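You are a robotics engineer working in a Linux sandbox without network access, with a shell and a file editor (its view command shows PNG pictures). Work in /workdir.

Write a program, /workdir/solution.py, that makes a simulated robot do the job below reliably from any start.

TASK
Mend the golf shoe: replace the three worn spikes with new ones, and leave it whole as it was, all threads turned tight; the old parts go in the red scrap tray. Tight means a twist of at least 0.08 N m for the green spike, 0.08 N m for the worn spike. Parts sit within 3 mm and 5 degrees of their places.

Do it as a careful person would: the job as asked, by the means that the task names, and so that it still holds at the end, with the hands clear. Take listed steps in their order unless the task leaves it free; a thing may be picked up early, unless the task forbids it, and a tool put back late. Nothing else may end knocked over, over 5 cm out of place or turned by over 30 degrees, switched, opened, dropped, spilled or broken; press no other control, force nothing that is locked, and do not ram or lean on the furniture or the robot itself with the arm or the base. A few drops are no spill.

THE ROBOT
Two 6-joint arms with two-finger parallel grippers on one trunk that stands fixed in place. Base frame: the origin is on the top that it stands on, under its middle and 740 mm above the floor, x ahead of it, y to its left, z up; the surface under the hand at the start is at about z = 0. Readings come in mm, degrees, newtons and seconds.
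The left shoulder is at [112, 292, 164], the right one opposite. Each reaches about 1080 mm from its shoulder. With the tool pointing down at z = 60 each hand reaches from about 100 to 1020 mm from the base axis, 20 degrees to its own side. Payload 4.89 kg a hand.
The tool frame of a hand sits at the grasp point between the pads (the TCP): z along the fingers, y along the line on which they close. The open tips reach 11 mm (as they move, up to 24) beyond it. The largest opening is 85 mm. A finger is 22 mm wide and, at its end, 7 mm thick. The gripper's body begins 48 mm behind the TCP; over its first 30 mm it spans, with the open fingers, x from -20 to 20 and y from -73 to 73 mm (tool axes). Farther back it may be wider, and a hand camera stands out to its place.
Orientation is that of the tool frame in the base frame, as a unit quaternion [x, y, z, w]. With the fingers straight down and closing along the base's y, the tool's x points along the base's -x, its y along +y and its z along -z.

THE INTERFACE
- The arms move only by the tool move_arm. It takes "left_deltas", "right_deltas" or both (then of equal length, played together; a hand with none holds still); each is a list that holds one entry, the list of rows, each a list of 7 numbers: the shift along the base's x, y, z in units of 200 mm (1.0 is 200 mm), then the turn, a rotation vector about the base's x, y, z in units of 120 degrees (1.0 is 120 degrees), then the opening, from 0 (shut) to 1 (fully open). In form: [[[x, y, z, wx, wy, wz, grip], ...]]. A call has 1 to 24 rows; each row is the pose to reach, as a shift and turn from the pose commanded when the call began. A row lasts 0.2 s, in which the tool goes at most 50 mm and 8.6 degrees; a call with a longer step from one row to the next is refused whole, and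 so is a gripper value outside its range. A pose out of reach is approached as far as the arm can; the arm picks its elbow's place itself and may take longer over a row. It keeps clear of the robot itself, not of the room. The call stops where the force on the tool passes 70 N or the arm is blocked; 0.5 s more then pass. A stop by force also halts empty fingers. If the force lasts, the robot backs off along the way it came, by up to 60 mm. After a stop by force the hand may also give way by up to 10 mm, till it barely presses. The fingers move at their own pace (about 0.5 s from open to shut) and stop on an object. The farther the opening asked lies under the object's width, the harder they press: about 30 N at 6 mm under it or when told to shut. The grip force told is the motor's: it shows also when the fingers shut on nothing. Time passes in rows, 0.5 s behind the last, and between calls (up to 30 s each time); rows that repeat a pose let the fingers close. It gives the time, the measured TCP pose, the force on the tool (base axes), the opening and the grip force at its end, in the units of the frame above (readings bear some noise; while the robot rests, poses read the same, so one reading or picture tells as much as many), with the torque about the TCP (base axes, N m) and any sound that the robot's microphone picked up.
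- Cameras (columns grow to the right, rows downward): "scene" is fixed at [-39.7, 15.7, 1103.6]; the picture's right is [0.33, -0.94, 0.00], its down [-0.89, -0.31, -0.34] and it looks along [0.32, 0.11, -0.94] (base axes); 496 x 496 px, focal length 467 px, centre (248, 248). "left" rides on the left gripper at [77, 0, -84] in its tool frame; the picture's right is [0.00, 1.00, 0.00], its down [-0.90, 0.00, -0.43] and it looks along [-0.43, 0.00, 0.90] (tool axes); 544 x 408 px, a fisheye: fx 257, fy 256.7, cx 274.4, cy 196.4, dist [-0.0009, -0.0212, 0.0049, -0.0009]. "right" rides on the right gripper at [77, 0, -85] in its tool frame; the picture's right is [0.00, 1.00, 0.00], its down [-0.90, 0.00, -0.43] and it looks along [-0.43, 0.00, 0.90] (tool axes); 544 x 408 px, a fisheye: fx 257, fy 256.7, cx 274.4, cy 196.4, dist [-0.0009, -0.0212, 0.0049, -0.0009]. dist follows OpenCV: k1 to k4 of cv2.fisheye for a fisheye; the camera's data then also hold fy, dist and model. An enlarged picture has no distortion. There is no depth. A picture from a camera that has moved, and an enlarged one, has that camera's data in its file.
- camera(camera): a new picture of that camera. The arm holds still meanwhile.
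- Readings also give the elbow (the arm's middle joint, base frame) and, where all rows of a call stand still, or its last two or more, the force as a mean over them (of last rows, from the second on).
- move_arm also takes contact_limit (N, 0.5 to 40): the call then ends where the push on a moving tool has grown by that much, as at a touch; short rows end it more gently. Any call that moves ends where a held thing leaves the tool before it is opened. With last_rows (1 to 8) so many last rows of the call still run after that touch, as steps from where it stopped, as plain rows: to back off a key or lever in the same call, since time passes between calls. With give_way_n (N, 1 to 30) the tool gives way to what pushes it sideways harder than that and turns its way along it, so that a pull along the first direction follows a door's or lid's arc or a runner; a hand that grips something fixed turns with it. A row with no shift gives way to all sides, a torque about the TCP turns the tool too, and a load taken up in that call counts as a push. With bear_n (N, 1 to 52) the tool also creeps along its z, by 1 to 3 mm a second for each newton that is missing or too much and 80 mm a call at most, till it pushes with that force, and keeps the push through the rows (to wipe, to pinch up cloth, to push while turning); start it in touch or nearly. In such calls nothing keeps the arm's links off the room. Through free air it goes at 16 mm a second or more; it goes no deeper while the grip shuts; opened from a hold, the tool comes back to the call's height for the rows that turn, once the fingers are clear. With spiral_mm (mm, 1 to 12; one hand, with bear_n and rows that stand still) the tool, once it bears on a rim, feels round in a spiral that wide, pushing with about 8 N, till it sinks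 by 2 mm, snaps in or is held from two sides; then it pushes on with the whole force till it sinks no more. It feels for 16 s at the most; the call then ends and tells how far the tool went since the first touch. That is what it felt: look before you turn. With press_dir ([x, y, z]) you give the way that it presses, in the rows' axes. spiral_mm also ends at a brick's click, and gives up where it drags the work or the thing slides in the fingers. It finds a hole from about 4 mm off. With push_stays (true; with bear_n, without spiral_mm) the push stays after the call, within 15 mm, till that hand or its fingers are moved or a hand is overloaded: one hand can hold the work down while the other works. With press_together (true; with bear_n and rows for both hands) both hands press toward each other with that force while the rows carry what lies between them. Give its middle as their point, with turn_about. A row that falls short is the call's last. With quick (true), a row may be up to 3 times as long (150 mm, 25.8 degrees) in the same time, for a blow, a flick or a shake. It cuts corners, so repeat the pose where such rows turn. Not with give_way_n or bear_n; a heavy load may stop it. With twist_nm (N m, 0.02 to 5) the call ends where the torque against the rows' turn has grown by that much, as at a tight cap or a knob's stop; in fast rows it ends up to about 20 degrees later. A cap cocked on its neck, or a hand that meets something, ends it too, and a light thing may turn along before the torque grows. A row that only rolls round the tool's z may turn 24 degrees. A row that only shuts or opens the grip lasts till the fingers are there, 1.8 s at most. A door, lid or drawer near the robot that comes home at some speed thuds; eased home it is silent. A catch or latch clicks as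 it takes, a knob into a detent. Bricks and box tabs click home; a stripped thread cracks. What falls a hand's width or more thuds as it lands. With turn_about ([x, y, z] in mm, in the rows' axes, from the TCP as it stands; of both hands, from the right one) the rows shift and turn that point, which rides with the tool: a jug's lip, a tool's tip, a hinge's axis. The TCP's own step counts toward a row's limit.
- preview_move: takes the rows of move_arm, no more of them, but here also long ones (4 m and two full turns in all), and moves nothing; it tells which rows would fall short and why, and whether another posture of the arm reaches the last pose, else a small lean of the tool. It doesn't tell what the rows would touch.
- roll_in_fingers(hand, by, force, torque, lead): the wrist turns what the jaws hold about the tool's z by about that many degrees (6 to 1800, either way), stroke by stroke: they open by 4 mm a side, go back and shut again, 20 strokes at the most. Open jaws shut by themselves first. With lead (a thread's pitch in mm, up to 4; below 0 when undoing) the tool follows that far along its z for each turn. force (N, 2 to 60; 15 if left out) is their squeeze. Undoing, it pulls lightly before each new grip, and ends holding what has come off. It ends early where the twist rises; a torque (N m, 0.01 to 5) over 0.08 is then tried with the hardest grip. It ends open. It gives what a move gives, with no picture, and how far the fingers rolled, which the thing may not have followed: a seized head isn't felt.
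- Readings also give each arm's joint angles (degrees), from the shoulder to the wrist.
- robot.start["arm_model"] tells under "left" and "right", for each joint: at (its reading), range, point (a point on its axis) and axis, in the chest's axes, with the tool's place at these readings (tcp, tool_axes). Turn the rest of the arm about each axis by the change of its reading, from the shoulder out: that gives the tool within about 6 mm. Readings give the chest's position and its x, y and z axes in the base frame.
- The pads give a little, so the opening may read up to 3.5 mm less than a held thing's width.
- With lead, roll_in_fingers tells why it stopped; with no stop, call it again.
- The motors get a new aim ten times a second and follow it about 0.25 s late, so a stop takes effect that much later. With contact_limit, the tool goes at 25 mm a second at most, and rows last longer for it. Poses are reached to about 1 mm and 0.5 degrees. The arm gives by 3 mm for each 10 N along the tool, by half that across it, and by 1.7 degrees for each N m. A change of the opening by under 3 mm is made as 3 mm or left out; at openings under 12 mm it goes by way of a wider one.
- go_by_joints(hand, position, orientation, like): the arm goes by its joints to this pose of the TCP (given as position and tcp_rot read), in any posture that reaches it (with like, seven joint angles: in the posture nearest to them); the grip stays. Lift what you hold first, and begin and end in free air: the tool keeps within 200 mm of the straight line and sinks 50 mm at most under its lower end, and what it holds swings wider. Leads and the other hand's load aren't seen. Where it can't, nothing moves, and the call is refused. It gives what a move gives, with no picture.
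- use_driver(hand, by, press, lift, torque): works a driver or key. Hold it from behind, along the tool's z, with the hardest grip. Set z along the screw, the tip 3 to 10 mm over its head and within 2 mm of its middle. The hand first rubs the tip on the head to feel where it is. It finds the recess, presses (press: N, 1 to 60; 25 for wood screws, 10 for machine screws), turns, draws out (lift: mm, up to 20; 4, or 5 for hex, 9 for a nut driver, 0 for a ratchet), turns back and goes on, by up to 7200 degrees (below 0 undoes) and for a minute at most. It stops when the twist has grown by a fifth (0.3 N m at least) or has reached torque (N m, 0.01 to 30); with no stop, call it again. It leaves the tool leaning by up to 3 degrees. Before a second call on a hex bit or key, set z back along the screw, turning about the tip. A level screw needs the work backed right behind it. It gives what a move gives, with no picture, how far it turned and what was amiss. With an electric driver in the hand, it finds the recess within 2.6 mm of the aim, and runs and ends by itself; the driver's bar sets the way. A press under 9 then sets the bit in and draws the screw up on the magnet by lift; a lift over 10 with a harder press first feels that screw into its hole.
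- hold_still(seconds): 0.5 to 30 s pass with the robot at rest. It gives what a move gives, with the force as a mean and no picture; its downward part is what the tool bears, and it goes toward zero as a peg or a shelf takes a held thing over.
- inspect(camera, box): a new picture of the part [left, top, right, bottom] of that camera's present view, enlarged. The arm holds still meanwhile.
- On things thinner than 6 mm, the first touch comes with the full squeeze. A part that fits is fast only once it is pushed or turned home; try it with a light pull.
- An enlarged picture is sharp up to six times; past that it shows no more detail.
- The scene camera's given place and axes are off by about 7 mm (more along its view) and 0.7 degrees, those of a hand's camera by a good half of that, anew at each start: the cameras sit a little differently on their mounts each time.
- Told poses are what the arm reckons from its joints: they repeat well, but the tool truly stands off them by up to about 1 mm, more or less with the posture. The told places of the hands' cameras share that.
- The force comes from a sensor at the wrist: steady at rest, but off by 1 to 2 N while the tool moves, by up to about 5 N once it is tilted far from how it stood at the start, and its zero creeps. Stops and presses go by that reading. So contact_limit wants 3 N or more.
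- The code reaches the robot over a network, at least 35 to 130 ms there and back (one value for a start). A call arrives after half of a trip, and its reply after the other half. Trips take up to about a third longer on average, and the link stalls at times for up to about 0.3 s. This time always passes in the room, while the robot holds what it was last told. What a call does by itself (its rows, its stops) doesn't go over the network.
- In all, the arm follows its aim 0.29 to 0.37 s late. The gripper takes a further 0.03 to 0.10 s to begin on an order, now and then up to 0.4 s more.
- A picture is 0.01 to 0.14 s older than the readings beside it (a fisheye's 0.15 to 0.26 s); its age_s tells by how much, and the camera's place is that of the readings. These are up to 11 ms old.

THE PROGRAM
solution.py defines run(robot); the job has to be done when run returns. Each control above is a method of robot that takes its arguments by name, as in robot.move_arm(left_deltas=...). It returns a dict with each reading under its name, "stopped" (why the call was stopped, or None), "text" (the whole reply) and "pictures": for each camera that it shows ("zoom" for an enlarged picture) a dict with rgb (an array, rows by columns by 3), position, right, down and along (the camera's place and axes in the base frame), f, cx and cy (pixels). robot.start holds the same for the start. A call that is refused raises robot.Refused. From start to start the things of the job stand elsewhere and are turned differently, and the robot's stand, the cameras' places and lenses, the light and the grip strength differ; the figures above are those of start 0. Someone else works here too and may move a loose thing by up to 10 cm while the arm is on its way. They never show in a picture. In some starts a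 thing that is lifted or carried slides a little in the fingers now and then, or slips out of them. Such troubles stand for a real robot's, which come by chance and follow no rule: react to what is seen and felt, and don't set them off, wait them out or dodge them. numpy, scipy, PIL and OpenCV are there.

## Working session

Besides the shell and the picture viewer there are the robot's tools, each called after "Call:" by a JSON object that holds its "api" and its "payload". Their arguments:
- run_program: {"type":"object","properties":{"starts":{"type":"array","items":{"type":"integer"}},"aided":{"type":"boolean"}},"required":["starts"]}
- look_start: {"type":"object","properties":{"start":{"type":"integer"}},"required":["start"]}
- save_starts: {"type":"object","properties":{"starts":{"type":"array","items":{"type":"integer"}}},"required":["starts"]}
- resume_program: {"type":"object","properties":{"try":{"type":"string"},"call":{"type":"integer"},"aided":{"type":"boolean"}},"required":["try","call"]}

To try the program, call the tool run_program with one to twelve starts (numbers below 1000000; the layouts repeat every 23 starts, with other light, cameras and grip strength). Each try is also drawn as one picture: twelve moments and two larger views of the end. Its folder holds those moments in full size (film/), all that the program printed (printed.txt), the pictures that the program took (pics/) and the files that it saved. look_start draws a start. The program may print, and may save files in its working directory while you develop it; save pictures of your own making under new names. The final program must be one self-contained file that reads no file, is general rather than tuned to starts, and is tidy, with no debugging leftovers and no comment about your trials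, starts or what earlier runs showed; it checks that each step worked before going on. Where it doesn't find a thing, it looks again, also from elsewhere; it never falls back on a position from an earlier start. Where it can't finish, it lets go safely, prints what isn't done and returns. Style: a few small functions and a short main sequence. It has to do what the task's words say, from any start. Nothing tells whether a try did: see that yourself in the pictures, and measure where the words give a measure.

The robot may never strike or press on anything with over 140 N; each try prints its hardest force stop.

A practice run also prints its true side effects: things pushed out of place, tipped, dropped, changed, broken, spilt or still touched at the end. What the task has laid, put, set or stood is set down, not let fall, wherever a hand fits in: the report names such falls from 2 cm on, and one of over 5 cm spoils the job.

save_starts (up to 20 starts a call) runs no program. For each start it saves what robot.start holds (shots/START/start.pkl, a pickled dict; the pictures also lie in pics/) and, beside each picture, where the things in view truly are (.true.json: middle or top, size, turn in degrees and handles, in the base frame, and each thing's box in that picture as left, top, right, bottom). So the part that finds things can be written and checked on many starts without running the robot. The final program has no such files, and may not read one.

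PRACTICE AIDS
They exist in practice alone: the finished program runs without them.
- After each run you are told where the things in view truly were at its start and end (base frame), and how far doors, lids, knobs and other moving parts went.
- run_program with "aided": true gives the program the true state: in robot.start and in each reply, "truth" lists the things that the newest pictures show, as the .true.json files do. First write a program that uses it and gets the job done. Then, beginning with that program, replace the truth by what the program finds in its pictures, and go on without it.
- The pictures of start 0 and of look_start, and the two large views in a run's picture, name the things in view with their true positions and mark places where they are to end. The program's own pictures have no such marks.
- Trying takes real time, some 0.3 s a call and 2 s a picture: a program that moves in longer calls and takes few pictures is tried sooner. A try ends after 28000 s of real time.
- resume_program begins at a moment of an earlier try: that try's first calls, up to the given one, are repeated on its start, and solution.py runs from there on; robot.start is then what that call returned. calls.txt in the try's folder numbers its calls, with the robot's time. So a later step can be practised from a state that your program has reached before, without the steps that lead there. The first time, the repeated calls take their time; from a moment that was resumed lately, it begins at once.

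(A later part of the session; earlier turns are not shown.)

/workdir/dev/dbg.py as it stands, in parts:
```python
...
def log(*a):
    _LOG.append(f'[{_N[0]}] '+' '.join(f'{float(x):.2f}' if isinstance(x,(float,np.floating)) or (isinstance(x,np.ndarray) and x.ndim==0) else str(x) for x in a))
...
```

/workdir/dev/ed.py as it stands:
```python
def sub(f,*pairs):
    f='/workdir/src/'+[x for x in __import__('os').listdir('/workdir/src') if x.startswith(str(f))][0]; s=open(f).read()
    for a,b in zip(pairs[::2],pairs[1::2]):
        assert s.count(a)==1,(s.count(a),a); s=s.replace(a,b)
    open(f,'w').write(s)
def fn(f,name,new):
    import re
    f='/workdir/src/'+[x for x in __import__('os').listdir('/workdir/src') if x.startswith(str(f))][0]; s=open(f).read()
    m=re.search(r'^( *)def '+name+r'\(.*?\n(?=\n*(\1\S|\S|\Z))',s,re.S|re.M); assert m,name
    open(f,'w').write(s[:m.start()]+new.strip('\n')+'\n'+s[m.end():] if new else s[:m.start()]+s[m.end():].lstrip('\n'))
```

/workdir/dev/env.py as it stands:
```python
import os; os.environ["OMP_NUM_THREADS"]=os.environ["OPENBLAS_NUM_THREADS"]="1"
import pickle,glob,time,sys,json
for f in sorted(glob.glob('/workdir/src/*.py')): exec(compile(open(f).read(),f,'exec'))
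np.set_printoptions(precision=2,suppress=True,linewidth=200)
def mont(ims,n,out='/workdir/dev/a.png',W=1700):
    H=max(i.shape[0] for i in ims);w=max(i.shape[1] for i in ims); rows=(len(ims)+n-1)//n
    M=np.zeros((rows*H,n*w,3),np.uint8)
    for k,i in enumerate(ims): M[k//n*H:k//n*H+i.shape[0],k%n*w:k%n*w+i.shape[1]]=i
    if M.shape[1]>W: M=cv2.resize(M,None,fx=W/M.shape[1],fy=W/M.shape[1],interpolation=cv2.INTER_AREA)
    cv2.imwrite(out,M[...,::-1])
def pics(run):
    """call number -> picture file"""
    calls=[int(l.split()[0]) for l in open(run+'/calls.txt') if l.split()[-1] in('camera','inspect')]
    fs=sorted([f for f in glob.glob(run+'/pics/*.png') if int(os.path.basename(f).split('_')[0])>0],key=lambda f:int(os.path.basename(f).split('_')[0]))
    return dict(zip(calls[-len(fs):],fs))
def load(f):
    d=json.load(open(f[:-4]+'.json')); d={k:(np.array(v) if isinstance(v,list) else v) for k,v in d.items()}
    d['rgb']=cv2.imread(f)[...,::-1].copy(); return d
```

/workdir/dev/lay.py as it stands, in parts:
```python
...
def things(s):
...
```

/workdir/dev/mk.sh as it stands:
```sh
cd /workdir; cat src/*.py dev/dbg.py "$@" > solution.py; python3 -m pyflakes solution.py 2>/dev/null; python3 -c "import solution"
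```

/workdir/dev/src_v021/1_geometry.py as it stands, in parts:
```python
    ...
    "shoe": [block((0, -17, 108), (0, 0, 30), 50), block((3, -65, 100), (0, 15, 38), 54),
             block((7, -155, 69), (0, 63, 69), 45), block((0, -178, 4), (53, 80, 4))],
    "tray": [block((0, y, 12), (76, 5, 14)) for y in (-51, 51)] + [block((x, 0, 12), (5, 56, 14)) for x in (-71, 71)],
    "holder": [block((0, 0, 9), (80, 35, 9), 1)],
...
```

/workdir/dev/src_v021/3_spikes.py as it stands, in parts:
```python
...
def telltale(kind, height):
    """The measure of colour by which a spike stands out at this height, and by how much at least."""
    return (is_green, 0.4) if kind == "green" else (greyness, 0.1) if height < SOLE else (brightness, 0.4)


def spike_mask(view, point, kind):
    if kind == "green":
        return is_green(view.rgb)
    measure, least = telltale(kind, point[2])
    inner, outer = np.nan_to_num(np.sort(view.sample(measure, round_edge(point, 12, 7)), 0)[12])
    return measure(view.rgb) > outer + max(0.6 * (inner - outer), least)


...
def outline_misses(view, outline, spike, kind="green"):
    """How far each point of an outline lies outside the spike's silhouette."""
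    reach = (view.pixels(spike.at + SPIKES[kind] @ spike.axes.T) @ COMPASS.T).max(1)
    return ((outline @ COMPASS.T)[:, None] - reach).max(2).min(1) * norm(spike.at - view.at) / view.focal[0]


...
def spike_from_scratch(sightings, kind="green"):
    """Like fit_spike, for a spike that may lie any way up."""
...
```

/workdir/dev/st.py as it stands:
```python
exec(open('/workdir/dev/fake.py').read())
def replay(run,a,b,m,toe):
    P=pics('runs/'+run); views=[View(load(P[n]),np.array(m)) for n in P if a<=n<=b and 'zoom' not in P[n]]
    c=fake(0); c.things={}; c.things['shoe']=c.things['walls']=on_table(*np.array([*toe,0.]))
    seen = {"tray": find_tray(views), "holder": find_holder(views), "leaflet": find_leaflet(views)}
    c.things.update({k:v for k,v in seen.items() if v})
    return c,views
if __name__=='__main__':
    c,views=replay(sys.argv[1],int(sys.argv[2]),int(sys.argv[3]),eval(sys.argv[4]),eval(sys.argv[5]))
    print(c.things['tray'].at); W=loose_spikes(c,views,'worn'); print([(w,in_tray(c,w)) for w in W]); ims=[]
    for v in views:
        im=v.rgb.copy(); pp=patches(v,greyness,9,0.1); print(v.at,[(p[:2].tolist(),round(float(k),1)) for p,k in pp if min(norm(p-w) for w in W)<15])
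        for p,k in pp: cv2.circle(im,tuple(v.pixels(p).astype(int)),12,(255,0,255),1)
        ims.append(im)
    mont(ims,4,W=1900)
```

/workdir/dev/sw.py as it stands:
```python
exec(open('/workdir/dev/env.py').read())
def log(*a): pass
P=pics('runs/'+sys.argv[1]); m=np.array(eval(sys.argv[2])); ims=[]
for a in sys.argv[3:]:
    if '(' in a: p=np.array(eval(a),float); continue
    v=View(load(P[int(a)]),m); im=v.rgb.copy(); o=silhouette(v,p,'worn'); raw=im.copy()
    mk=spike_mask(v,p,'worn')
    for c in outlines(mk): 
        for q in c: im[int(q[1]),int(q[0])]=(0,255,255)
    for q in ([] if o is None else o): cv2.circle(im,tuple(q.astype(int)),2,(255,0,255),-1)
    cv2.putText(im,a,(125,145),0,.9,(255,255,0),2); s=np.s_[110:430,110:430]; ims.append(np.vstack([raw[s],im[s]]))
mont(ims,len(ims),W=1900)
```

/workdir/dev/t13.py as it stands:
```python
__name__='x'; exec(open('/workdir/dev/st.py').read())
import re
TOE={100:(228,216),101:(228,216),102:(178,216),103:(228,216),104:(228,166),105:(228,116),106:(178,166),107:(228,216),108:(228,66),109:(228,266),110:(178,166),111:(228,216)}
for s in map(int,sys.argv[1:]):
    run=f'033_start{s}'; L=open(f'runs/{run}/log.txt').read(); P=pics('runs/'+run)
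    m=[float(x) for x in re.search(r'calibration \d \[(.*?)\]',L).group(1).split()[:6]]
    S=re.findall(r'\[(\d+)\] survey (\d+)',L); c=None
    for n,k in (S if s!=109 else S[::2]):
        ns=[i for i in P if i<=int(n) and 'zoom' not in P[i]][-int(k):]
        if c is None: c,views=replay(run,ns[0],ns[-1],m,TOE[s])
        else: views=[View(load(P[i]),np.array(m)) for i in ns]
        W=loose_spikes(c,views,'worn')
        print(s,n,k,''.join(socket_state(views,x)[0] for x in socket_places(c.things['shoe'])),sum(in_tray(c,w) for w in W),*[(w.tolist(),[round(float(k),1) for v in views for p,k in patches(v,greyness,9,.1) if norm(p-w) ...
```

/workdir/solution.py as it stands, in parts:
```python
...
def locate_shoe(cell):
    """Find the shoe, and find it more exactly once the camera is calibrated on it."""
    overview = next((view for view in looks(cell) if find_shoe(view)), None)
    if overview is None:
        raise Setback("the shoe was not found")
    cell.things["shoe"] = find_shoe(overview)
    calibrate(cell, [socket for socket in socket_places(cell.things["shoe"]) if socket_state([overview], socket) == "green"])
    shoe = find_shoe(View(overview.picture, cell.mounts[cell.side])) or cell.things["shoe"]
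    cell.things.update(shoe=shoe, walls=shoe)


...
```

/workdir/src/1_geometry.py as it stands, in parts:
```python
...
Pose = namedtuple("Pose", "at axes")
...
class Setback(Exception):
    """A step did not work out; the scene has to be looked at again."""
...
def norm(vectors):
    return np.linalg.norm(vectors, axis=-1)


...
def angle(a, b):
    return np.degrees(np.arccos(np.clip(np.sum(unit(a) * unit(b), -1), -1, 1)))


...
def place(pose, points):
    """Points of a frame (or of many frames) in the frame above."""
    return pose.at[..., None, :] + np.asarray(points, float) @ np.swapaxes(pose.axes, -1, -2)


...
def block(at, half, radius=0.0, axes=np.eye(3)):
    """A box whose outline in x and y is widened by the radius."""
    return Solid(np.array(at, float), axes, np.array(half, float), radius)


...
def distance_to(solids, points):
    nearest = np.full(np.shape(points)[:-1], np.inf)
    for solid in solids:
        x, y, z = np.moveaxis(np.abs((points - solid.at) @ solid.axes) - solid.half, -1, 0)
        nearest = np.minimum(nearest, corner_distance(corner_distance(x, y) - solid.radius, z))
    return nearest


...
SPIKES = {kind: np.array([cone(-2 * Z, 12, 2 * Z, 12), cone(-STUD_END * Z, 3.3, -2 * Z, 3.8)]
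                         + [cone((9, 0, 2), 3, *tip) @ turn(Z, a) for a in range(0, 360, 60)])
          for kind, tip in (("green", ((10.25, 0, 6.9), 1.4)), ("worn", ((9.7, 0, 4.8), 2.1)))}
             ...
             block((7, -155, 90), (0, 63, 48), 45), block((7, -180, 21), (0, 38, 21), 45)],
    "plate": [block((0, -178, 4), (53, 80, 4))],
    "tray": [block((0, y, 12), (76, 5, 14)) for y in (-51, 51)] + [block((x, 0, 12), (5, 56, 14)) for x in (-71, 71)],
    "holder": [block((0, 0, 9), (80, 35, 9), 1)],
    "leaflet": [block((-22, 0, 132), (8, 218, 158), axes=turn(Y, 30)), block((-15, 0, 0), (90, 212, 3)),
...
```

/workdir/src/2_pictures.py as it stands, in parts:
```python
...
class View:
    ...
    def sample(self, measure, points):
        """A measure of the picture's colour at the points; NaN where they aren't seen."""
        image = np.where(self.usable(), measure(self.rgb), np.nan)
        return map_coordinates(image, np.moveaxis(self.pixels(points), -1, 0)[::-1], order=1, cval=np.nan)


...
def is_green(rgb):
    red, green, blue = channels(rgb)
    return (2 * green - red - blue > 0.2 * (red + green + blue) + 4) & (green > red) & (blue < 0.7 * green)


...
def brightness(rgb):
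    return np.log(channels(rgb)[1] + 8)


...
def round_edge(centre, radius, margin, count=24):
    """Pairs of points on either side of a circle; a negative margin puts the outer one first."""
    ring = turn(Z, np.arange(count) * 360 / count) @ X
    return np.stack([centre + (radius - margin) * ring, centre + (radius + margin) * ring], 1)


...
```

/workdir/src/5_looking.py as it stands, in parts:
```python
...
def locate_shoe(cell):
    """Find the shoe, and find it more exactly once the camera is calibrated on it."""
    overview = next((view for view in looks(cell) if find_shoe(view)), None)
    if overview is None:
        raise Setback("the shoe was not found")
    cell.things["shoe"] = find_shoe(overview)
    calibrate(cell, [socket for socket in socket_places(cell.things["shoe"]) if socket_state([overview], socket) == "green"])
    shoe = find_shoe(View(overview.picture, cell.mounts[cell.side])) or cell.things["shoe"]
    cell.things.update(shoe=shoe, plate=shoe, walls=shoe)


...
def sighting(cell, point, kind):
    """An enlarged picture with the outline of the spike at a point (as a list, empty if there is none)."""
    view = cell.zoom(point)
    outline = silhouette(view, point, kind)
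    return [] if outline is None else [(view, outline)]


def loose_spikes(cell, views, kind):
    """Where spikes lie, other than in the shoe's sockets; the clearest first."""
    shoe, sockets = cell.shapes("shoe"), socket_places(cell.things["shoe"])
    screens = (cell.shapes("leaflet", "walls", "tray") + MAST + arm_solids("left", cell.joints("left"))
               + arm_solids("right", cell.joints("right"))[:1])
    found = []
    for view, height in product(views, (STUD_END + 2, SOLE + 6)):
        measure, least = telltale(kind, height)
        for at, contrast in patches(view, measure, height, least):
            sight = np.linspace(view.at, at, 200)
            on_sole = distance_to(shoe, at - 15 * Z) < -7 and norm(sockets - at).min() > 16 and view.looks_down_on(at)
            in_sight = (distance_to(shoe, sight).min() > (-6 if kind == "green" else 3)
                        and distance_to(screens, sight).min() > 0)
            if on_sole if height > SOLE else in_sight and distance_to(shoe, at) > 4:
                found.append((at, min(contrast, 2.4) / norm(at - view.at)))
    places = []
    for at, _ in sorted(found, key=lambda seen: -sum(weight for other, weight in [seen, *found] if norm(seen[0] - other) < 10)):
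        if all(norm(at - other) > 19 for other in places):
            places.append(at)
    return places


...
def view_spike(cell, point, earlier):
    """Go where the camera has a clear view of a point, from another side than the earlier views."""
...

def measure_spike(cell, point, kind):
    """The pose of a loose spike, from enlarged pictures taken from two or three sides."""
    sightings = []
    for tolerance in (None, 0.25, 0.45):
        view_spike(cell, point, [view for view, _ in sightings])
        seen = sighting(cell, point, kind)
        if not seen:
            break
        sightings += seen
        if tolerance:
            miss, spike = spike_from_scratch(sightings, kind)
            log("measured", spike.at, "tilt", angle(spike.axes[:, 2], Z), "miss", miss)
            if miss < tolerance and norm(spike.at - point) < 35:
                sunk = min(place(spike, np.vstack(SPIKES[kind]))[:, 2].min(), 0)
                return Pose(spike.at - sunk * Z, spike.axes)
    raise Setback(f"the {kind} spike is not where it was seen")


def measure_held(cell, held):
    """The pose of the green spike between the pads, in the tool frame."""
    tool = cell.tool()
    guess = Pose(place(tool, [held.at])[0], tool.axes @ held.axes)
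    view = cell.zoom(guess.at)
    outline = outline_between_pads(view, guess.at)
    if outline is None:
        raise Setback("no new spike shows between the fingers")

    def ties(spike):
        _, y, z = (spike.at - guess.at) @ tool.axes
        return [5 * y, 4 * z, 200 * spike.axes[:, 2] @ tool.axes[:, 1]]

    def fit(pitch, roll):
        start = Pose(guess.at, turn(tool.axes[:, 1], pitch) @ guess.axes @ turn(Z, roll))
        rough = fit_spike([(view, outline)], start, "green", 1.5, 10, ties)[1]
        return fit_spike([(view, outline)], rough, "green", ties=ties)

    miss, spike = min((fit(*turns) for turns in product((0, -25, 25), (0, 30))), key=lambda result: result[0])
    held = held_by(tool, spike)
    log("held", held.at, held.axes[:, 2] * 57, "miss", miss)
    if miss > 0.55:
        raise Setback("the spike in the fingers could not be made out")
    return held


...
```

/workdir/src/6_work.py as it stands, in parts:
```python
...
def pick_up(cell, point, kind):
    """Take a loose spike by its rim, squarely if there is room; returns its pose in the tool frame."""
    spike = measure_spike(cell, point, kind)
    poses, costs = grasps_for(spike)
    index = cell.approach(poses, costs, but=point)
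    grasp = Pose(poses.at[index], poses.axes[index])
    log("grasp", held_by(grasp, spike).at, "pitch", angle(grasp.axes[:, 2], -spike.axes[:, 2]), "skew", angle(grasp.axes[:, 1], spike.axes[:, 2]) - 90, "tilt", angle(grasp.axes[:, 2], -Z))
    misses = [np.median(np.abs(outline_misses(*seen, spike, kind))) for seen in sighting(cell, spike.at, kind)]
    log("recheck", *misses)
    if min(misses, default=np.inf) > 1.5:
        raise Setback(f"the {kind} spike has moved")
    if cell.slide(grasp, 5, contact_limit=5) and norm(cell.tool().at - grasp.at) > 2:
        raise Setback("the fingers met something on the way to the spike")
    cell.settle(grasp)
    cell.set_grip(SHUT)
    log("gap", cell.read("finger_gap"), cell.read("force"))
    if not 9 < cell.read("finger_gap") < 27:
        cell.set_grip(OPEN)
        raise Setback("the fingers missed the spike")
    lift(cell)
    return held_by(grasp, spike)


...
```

View /workdir/dev/a.png

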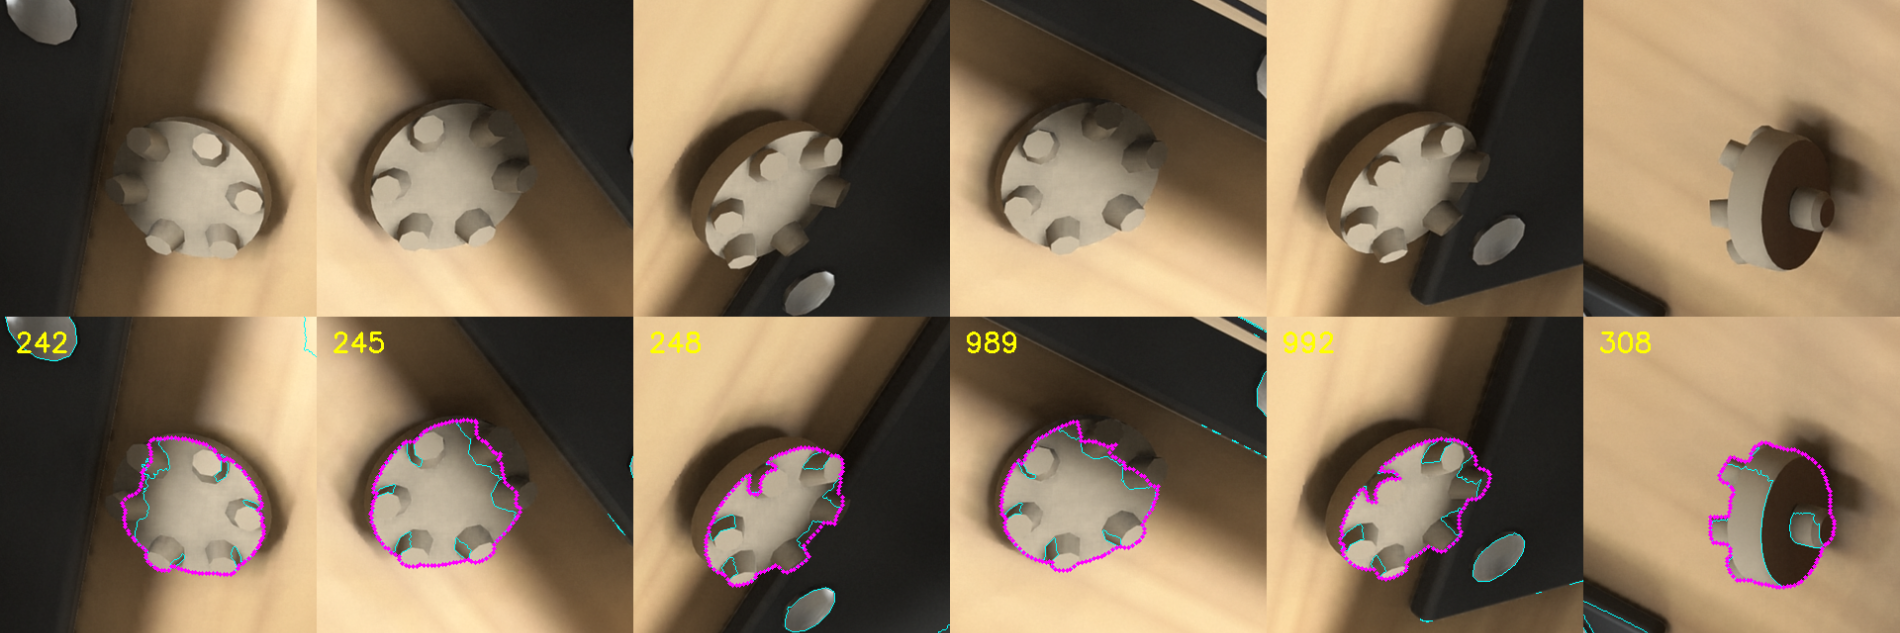

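```bash
cd /workdir && python3 - <<'E'
import sys; sys.path.insert(0,'dev')
from ed import *
sub(5,'cell.things.update(shoe=shoe, plate=shoe, walls=shoe)','cell.things.update(shoe=shoe, walls=shoe)',
'(-6 if kind == "green" else 3)','(-6 if kind == "green" else 4)','in_sight and distance_to(shoe, at) > 4','in_sight and distance_to(shoe, at) > 0')
sub(1,'''],
    "plate": [block((0, -178, 4), (53, 80, 4))],
''',''', block((0, -178, 4), (53, 80, 4))],
''')
fn(5,'measure_spike','''
def measure_spike(cell, point, kind):
    """The pose of a loose spike, from enlarged pictures from two or three sides. Shade blurs a worn one's outline."""
    sightings = []
    for tolerance in (None, 0.25, 0.45) if kind == "green" else (None, 0.62, 0.75):
        view_spike(cell, point, [view for view, _ in sightings])
        seen = sighting(cell, point, kind)
        if not seen:
            break
        sightings += seen
        if tolerance:
            miss, spike = spike_from_scratch(sightings, kind)
            log("measured", spike.at, "tilt", angle(spike.axes[:, 2], Z), "miss", miss)
            if miss < tolerance and norm(spike.at - point) < 35:
                afloat = place(spike, np.vstack(SPIKES[kind]))[:, 2].min()
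                return Pose(spike.at - afloat * Z, spike.axes) if afloat < 4 * miss else spike
    raise Setback(f"the {kind} spike is not where it was seen")
''')
E
(python3 dev/t13.py 109 100 101 102 103 > dev/o1.txt & python3 dev/t13.py 104 105 106 107 108 110 111 > dev/o2.txt; wait); cat dev/o1.txt dev/o2.txt | awk '{n=gsub(/w/,"w",$4); if (n+$5!=3 || NF>5) print}' > dev/o3.txt; wc -l dev/o3.txt; awk '!s[$1]++ || $1==109' dev/o3.txt | cut -c1-200
```

```text
38 dev/o3.txt
109 43 4 ggwwggw 0 ([274.0, 4.0, 9.0], [3.4])
109 166 11 ggeeggw 0 ([300.0, 118.0, 9.0], [1.7, 1.9, 1.3, 1.6, 3.4]) ([330.0, -16.0, 9.0], [1.7, 1.8, 1.0]) ([274.0, 4.0, 9.0], [3.4, 3.1])
109 297 11 ggeegge 1 ([300.0, 118.0, 9.0], [1.7, 1.9, 1.3, 1.4, 3.2]) ([332.0, -16.0, 9.0], [1.7, 1.8, 1.0]) ([274.0, 4.0, 9.0], [3.4, 2.6, 2.8])
109 437 10 ggeegge 2 ([300.0, 118.0, 9.0], [1.8, 1.9, 1.4, 1.8, 2.9]) ([274.0, 4.0, 9.0], [3.4, 2.8])
109 614 12 ggeggge 2 ([300.0, 118.0, 9.0], [1.7, 1.9, 1.4, 1.9, 3.0]) ([274.0, 4.0, 9.0], [3.4, 3.0])
109 799 12 gggggge 2 ([300.0, 118.0, 9.0], [1.7, 1.9, 1.3, 1.1, 1.9, 3.4]) ([272.0, 4.0, 9.0], [3.2, 2.9, 3.0])
109 982 12 ggggggg 2 ([300.0, 118.0, 9.0], [1.7, 2.0, 1.3, 1.9, 3.3]) ([274.0, 4.0, 9.0], [3.5, 2.9, 3.2])
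100 44 4 ggwwggw 0 ([272.0, -46.0, 9.0], [3.4])
102 41 4 ggwwggw 0 ([224.0, -46.0, 9.0], [3.2])
103 233 4 ggeggge 3 ([272.0, -46.0, 9.0], [2.9])
104 156 4 ggeegge 3 ([272.0, -96.0, 9.0], [2.5])
106 155 4 ggeegge 3 ([224.0, -96.0, 9.0], [2.5])
107 286 4 ggeegge 3 ([272.0, -46.0, 9.0], [3.0])
110 420 4 gggggge 3 ([162.0, -96.0, 9.0], [1.5])
```

```bash
cd /workdir && python3 - <<'E'
import sys; sys.path.insert(0,'dev')
from ed import *
sub(1,'block((0, -178, 4), (53, 80, 4))','block((0, -182, 4), (53, 85, 4))')
E
sh dev/mk.sh
```

```text
(no output)
```

Call:
{"api": "resume_program", "payload": {"try": "033_start109", "call": 996}}

```text
start 109: the program ran to its end; ended at 3788 s after 478 calls; force stops 0; side effects: none; picture: runs/034_start109/film.png
truly, at the start (base frame, mm): green spike middle [255.0, 44.0, 141.0], turned -90.0 degrees; green spike middle [393.0, 433.0, 8.0], turned -115.0 degrees; green spike middle [355.0, 198.0, 8.0], turned 90.0 degrees; green spike middle [207.0, 166.0, 141.0], turned -90.0 degrees; green spike middle [259.0, 216.0, 141.0], turned -90.0 degrees; green spike middle [323.0, 296.0, 8.0], turned 109.0 degrees; green spike middle [228.0, 266.0, 141.0], turned -90.0 degrees; worn spike middle [215.0, 44.0, 141.0], turned -90.0 degrees; worn spike middle [258.0, 166.0, 141.0], turned -90.0 degrees; worn spike middle [202.0, 216.0, 141.0], turned -90.0 degrees; red scrap tray top [310.0, -120.0, 4.0], turned -90.0 degrees; spike holder middle [254.0, 312.0, 9.0], turned -90.0 degrees; leaflet middle [600.0, 372.0, 133.0], turned -90.0 degrees; red scrap tray middle [310.0, -120.0, 13.0], turned -90.0 degrees
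truly, at the end (base frame, mm): green spike middle [255.0, 44.0, 141.0], turned -90.0 degrees; green spike middle [215.0, 44.0, 141.0], turned 42.0 degrees; green spike middle [258.0, 166.0, 141.0], turned 79.0 degrees; green spike middle [207.0, 166.0, 141.0], turned -90.0 degrees; green spike middle [259.0, 216.0, 141.0], turned -90.0 degrees; green spike middle [202.0, 216.0, 141.0], turned -177.0 degrees; green spike middle [228.0, 266.0, 141.0], turned -90.0 degrees; worn spike middle [324.0, -120.0, 12.0], turned -45.0 degrees; worn spike middle [310.0, -141.0, 12.0], turned 107.0 degrees; worn spike middle [302.0, 117.0, 8.0], turned -11.0 degrees; red scrap tray top [310.0, -120.0, 4.0], turned -90.0 degrees; spike holder middle [254.0, 312.0, 9.0], turned -90.0 degrees; red scrap tray middle [310.0, -120.0, 13.0], turned -90.0 degrees; leaflet middle [600.0, 372.0, 133.0], turned -90.0 degrees
[85] Setback: the worn spike has moved
[145] Setback: the worn spike has moved
[231] Setback: the worn spike has moved
[292] Setback: the worn spike has moved
[353] Setback: the worn spike has moved
[417] Setback: the worn spike has moved
[478] Setback: the worn spike has moved
```

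```bash
cd /workdir && cut -c1-170 runs/034_start109/log.txt | grep -v survey | head -24; grep inspect runs/034_start109/calls.txt | awk '$1>1060{printf $1" "}'; python3 dev/sw.py 034_start109 "[4.6,1.8,-0.5,0,-0.3,0.4]" "(302.5,117.5,8)" 1081 1141 1288 1349
```

```text
[32] calibration 6 [ 4.3  1.9 -0.5 -0.  -0.2  0.5  3.8  3.7  0.1] 0.09
[81] measured [302.6 117.4   8.8] tilt 23.42 miss 0.54
[84] grasp [ 7.   0.  19.3] pitch 60.00 skew 0.00 tilt 36.63
[85] recheck 11.58
[85] ## Setback: the worn spike has moved
[140] measured [302.1 118.    9.7] tilt 14.50 miss 0.47
[144] grasp [ 7.  -0.  19.3] pitch 40.00 skew 0.00 tilt 27.51
[145] recheck 6.47
[145] ## Setback: the worn spike has moved
[220] calibration 6 [ 1.8 -1.4 11.2  0.  -0.3 -0.2 -0.5 -0.9 59.9] 0.09
[226] measured [301.9 117.4   8.8] tilt 23.54 miss 0.57
[230] grasp [ 7.   0.  19.3] pitch 60.00 skew 0.00 tilt 36.48
[231] recheck 12.72
[231] ## Setback: the worn spike has moved
[288] measured [302.6 117.4   8.2] tilt 24.93 miss 0.57
[291] grasp [ 7.   0.  19.3] pitch 60.00 skew 0.00 tilt 35.08
[292] recheck 14.04
[292] ## Setback: the worn spike has moved
[349] measured [301.2 117.8   9.4] tilt 13.66 miss 0.53
[352] grasp [ 7.  -0.  19.6] pitch 39.01 skew -13.53 tilt 35.00
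[353] recheck 13.30
[353] ## Setback: the worn spike has moved
[413] measured [302.  117.3   8.7] tilt 12.72 miss 0.58
[416] grasp [ 7.  -0.  19.6] pitch 40.30 skew -12.17 tilt 35.00
1074 1077 1081 1133 1136 1141 1201 1204 1207 1210 1213 1216 1219 1222 1227 1281 1284 1288 1342 1345 1349 1405 1409 1413 1466 1469 1474 
```

View /workdir/dev/a.png

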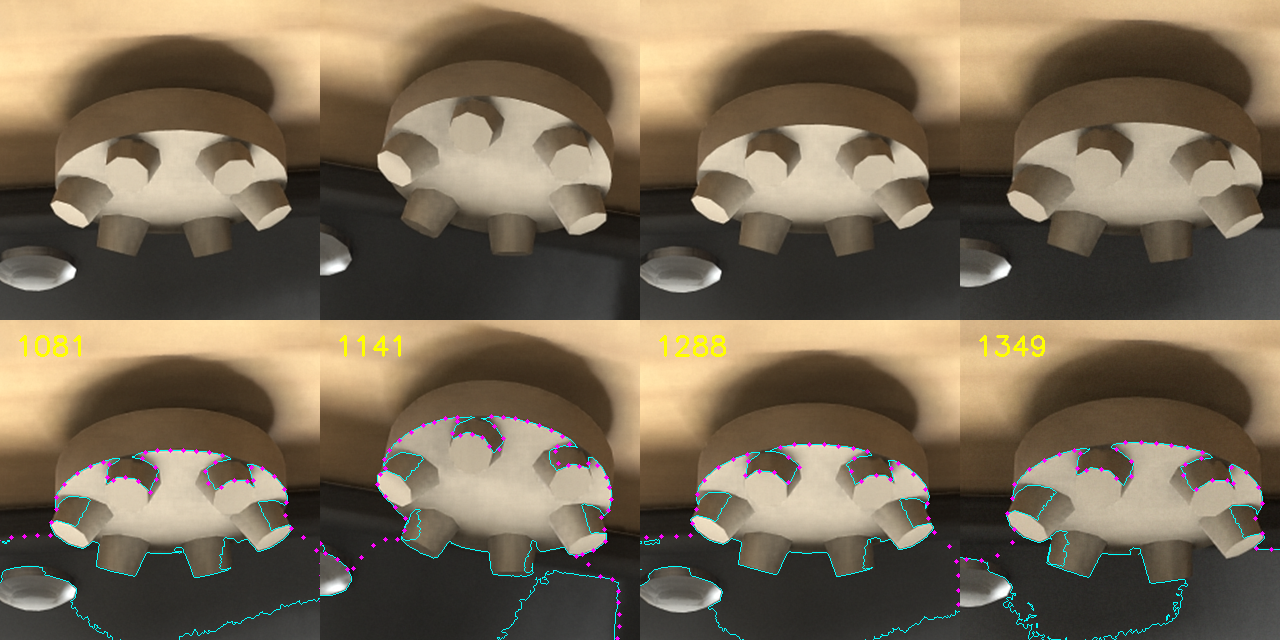

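```bash
cd /workdir && python3 - <<'E'
import sys; sys.path.insert(0,'dev')
from ed import *
sub(3,'''    return measure(view.rgb) > outer + max(0.6 * (inner - outer), least)
''','''    values = measure(view.rgb)
    return (values > outer + max(0.6 * (inner - outer), least)) & (values < inner + 1.4 * least)
''')
sub(6,'''    misses = [np.median(np.abs(outline_misses(*seen, spike, kind))) for seen in sighting(cell, spike.at, kind)]
    log("recheck", *misses)
    if min(misses, default=np.inf) > 1.5:
        raise Setback(f"the {kind} spike has moved")
''','''    if kind == "green" and not still_there(cell, spike):
        raise Setback("the new spike has moved")
''')
sub(5,'''def measure_held(cell, held):''','''def still_there(cell, spike):
    return any(np.median(np.abs(outline_misses(*seen, spike))) < 1.5 for seen in sighting(cell, spike.at, "green"))


def measure_held(cell, held):''')
E
python3 dev/sw.py 034_start109 "[4.6,1.8,-0.5,0,-0.3,0.4]" "(302.5,117.5,8)" 1081 "(300,118,9)" 1074 1077 1133 1136 1342 1345; sh dev/mk.sh
```

```text
(no output)
```

View /workdir/dev/a.png

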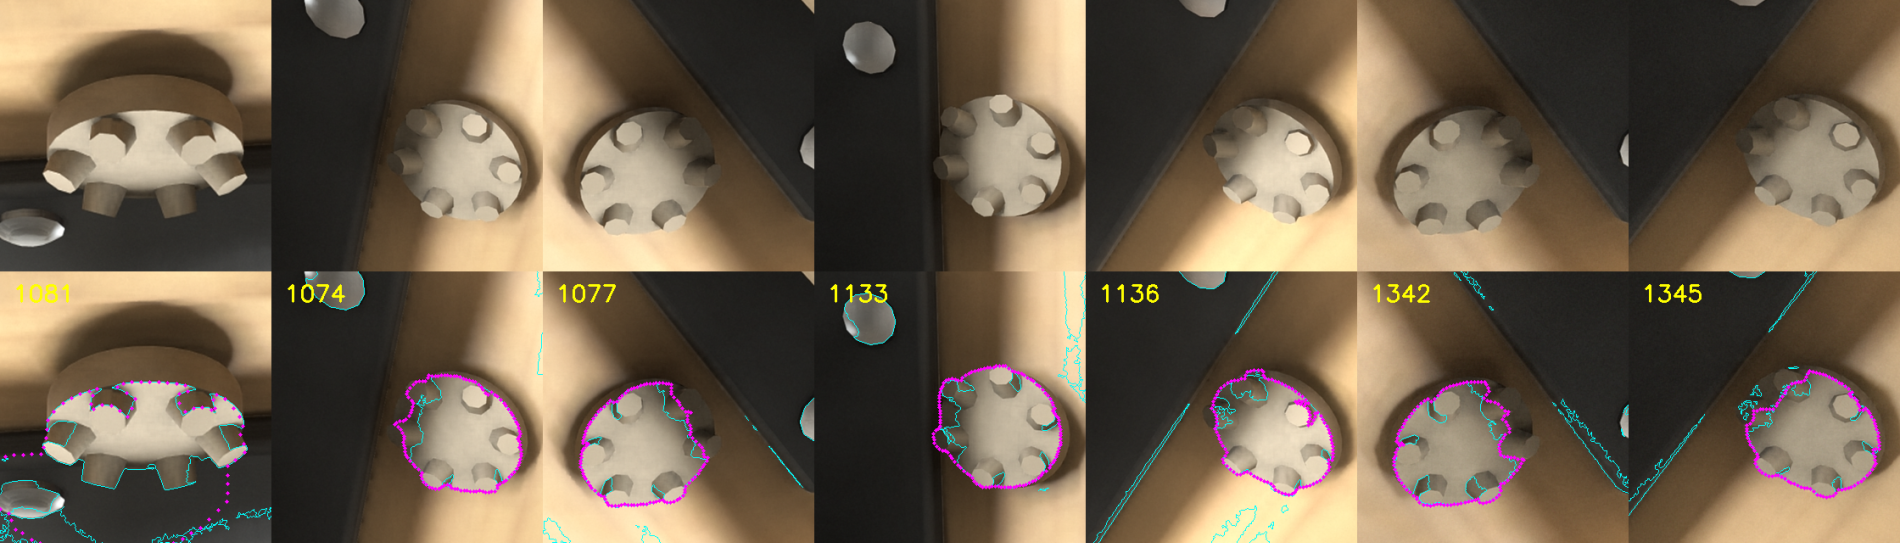

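```bash
cd /workdir && python3 - <<'E'
import sys; sys.path.insert(0,'dev')
from ed import *
fn(3,'spike_mask','''
def spike_mask(view, point, kind):
    if kind == "green":
        return is_green(view.rgb)
    measure, least = telltale(kind, point[2])
    (inner, outer), (light, _) = (np.nan_to_num(np.sort(view.sample(each, round_edge(point, 12, 7)), 0)[12])
                                  for each in (measure, brightness))
    return (measure(view.rgb) > outer + max(0.6 * (inner - outer), least)) & (brightness(view.rgb) > light - 0.7)
''')
E
python3 dev/sw.py 034_start109 "[4.6,1.8,-0.5,0,-0.3,0.4]" "(302.5,117.5,8)" 1081 "(300,118,9)" 1074 1077 1133 1136 1342 1345; sh dev/mk.sh
```

```text
(no output)
```

Call:
{"api": "resume_program", "payload": {"try": "033_start109", "call": 996}}

```text
start 109: the program ran to its end; ended at 2838 s after 122 calls; force stops 0; side effects: none; picture: runs/035_start109/film.png
truly, at the start (base frame, mm): green spike middle [255.0, 44.0, 141.0], turned -90.0 degrees; green spike middle [393.0, 433.0, 8.0], turned -115.0 degrees; green spike middle [355.0, 198.0, 8.0], turned 90.0 degrees; green spike middle [207.0, 166.0, 141.0], turned -90.0 degrees; green spike middle [259.0, 216.0, 141.0], turned -90.0 degrees; green spike middle [323.0, 296.0, 8.0], turned 109.0 degrees; green spike middle [228.0, 266.0, 141.0], turned -90.0 degrees; worn spike middle [215.0, 44.0, 141.0], turned -90.0 degrees; worn spike middle [258.0, 166.0, 141.0], turned -90.0 degrees; worn spike middle [202.0, 216.0, 141.0], turned -90.0 degrees; red scrap tray top [310.0, -120.0, 4.0], turned -90.0 degrees; spike holder middle [254.0, 312.0, 9.0], turned -90.0 degrees; leaflet middle [600.0, 372.0, 133.0], turned -90.0 degrees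; red scrap tray middle [310.0, -120.0, 13.0], turned -90.0 degrees
truly, at the end (base frame, mm): green spike middle [255.0, 44.0, 141.0], turned -90.0 degrees; green spike middle [215.0, 44.0, 141.0], turned 42.0 degrees; green spike middle [258.0, 166.0, 141.0], turned 79.0 degrees; green spike middle [207.0, 166.0, 141.0], turned -90.0 degrees; green spike middle [259.0, 216.0, 141.0], turned -90.0 degrees; green spike middle [202.0, 216.0, 141.0], turned -177.0 degrees; green spike middle [228.0, 266.0, 141.0], turned -90.0 degrees; worn spike middle [324.0, -120.0, 12.0], turned -45.0 degrees; worn spike middle [310.0, -141.0, 12.0], turned 107.0 degrees; worn spike middle [313.0, -74.0, 16.0], turned 0.0 degrees; red scrap tray top [310.0, -120.0, 4.0], turned -90.0 degrees; red scrap tray middle [310.0, -120.0, 13.0], turned -90.0 degrees
[122] The shoe is mended.
```

```bash
cd /workdir && cut -c1-170 runs/035_start109/log.txt | head -30
```

```text
[32] calibration 6 [ 4.   1.7 -0.4 -0.1 -0.1  0.4  3.7  3.9  0.1] 0.08
[73] survey 11 ggggggg [] G W [304. 118.   9.]
[81] measured [302.1 117.4  10.9] tilt 160.26 miss 0.60
[84] grasp [-4.   0.  19.3] pitch 119.40 skew 19.69 tilt 60.00
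[87] gap 24.00 [1.5 0.3 0.3]
[89] carry [346. 109.  46.] [ 310. -162.  111.] [ 310. -117.   57.]
[98] put down [310.3 -79.1   4. ] lean -40.00 tilt 81.93 drop 2.08
[99] tray 1.00 0.38
[101] touch [ 0.5 -0.   0.2] [-0.8 -0.1  0. ]
[120] survey 4 ggggggg [] G W
[122] ## The shoe is mended.
[122] cpu 65.56
```

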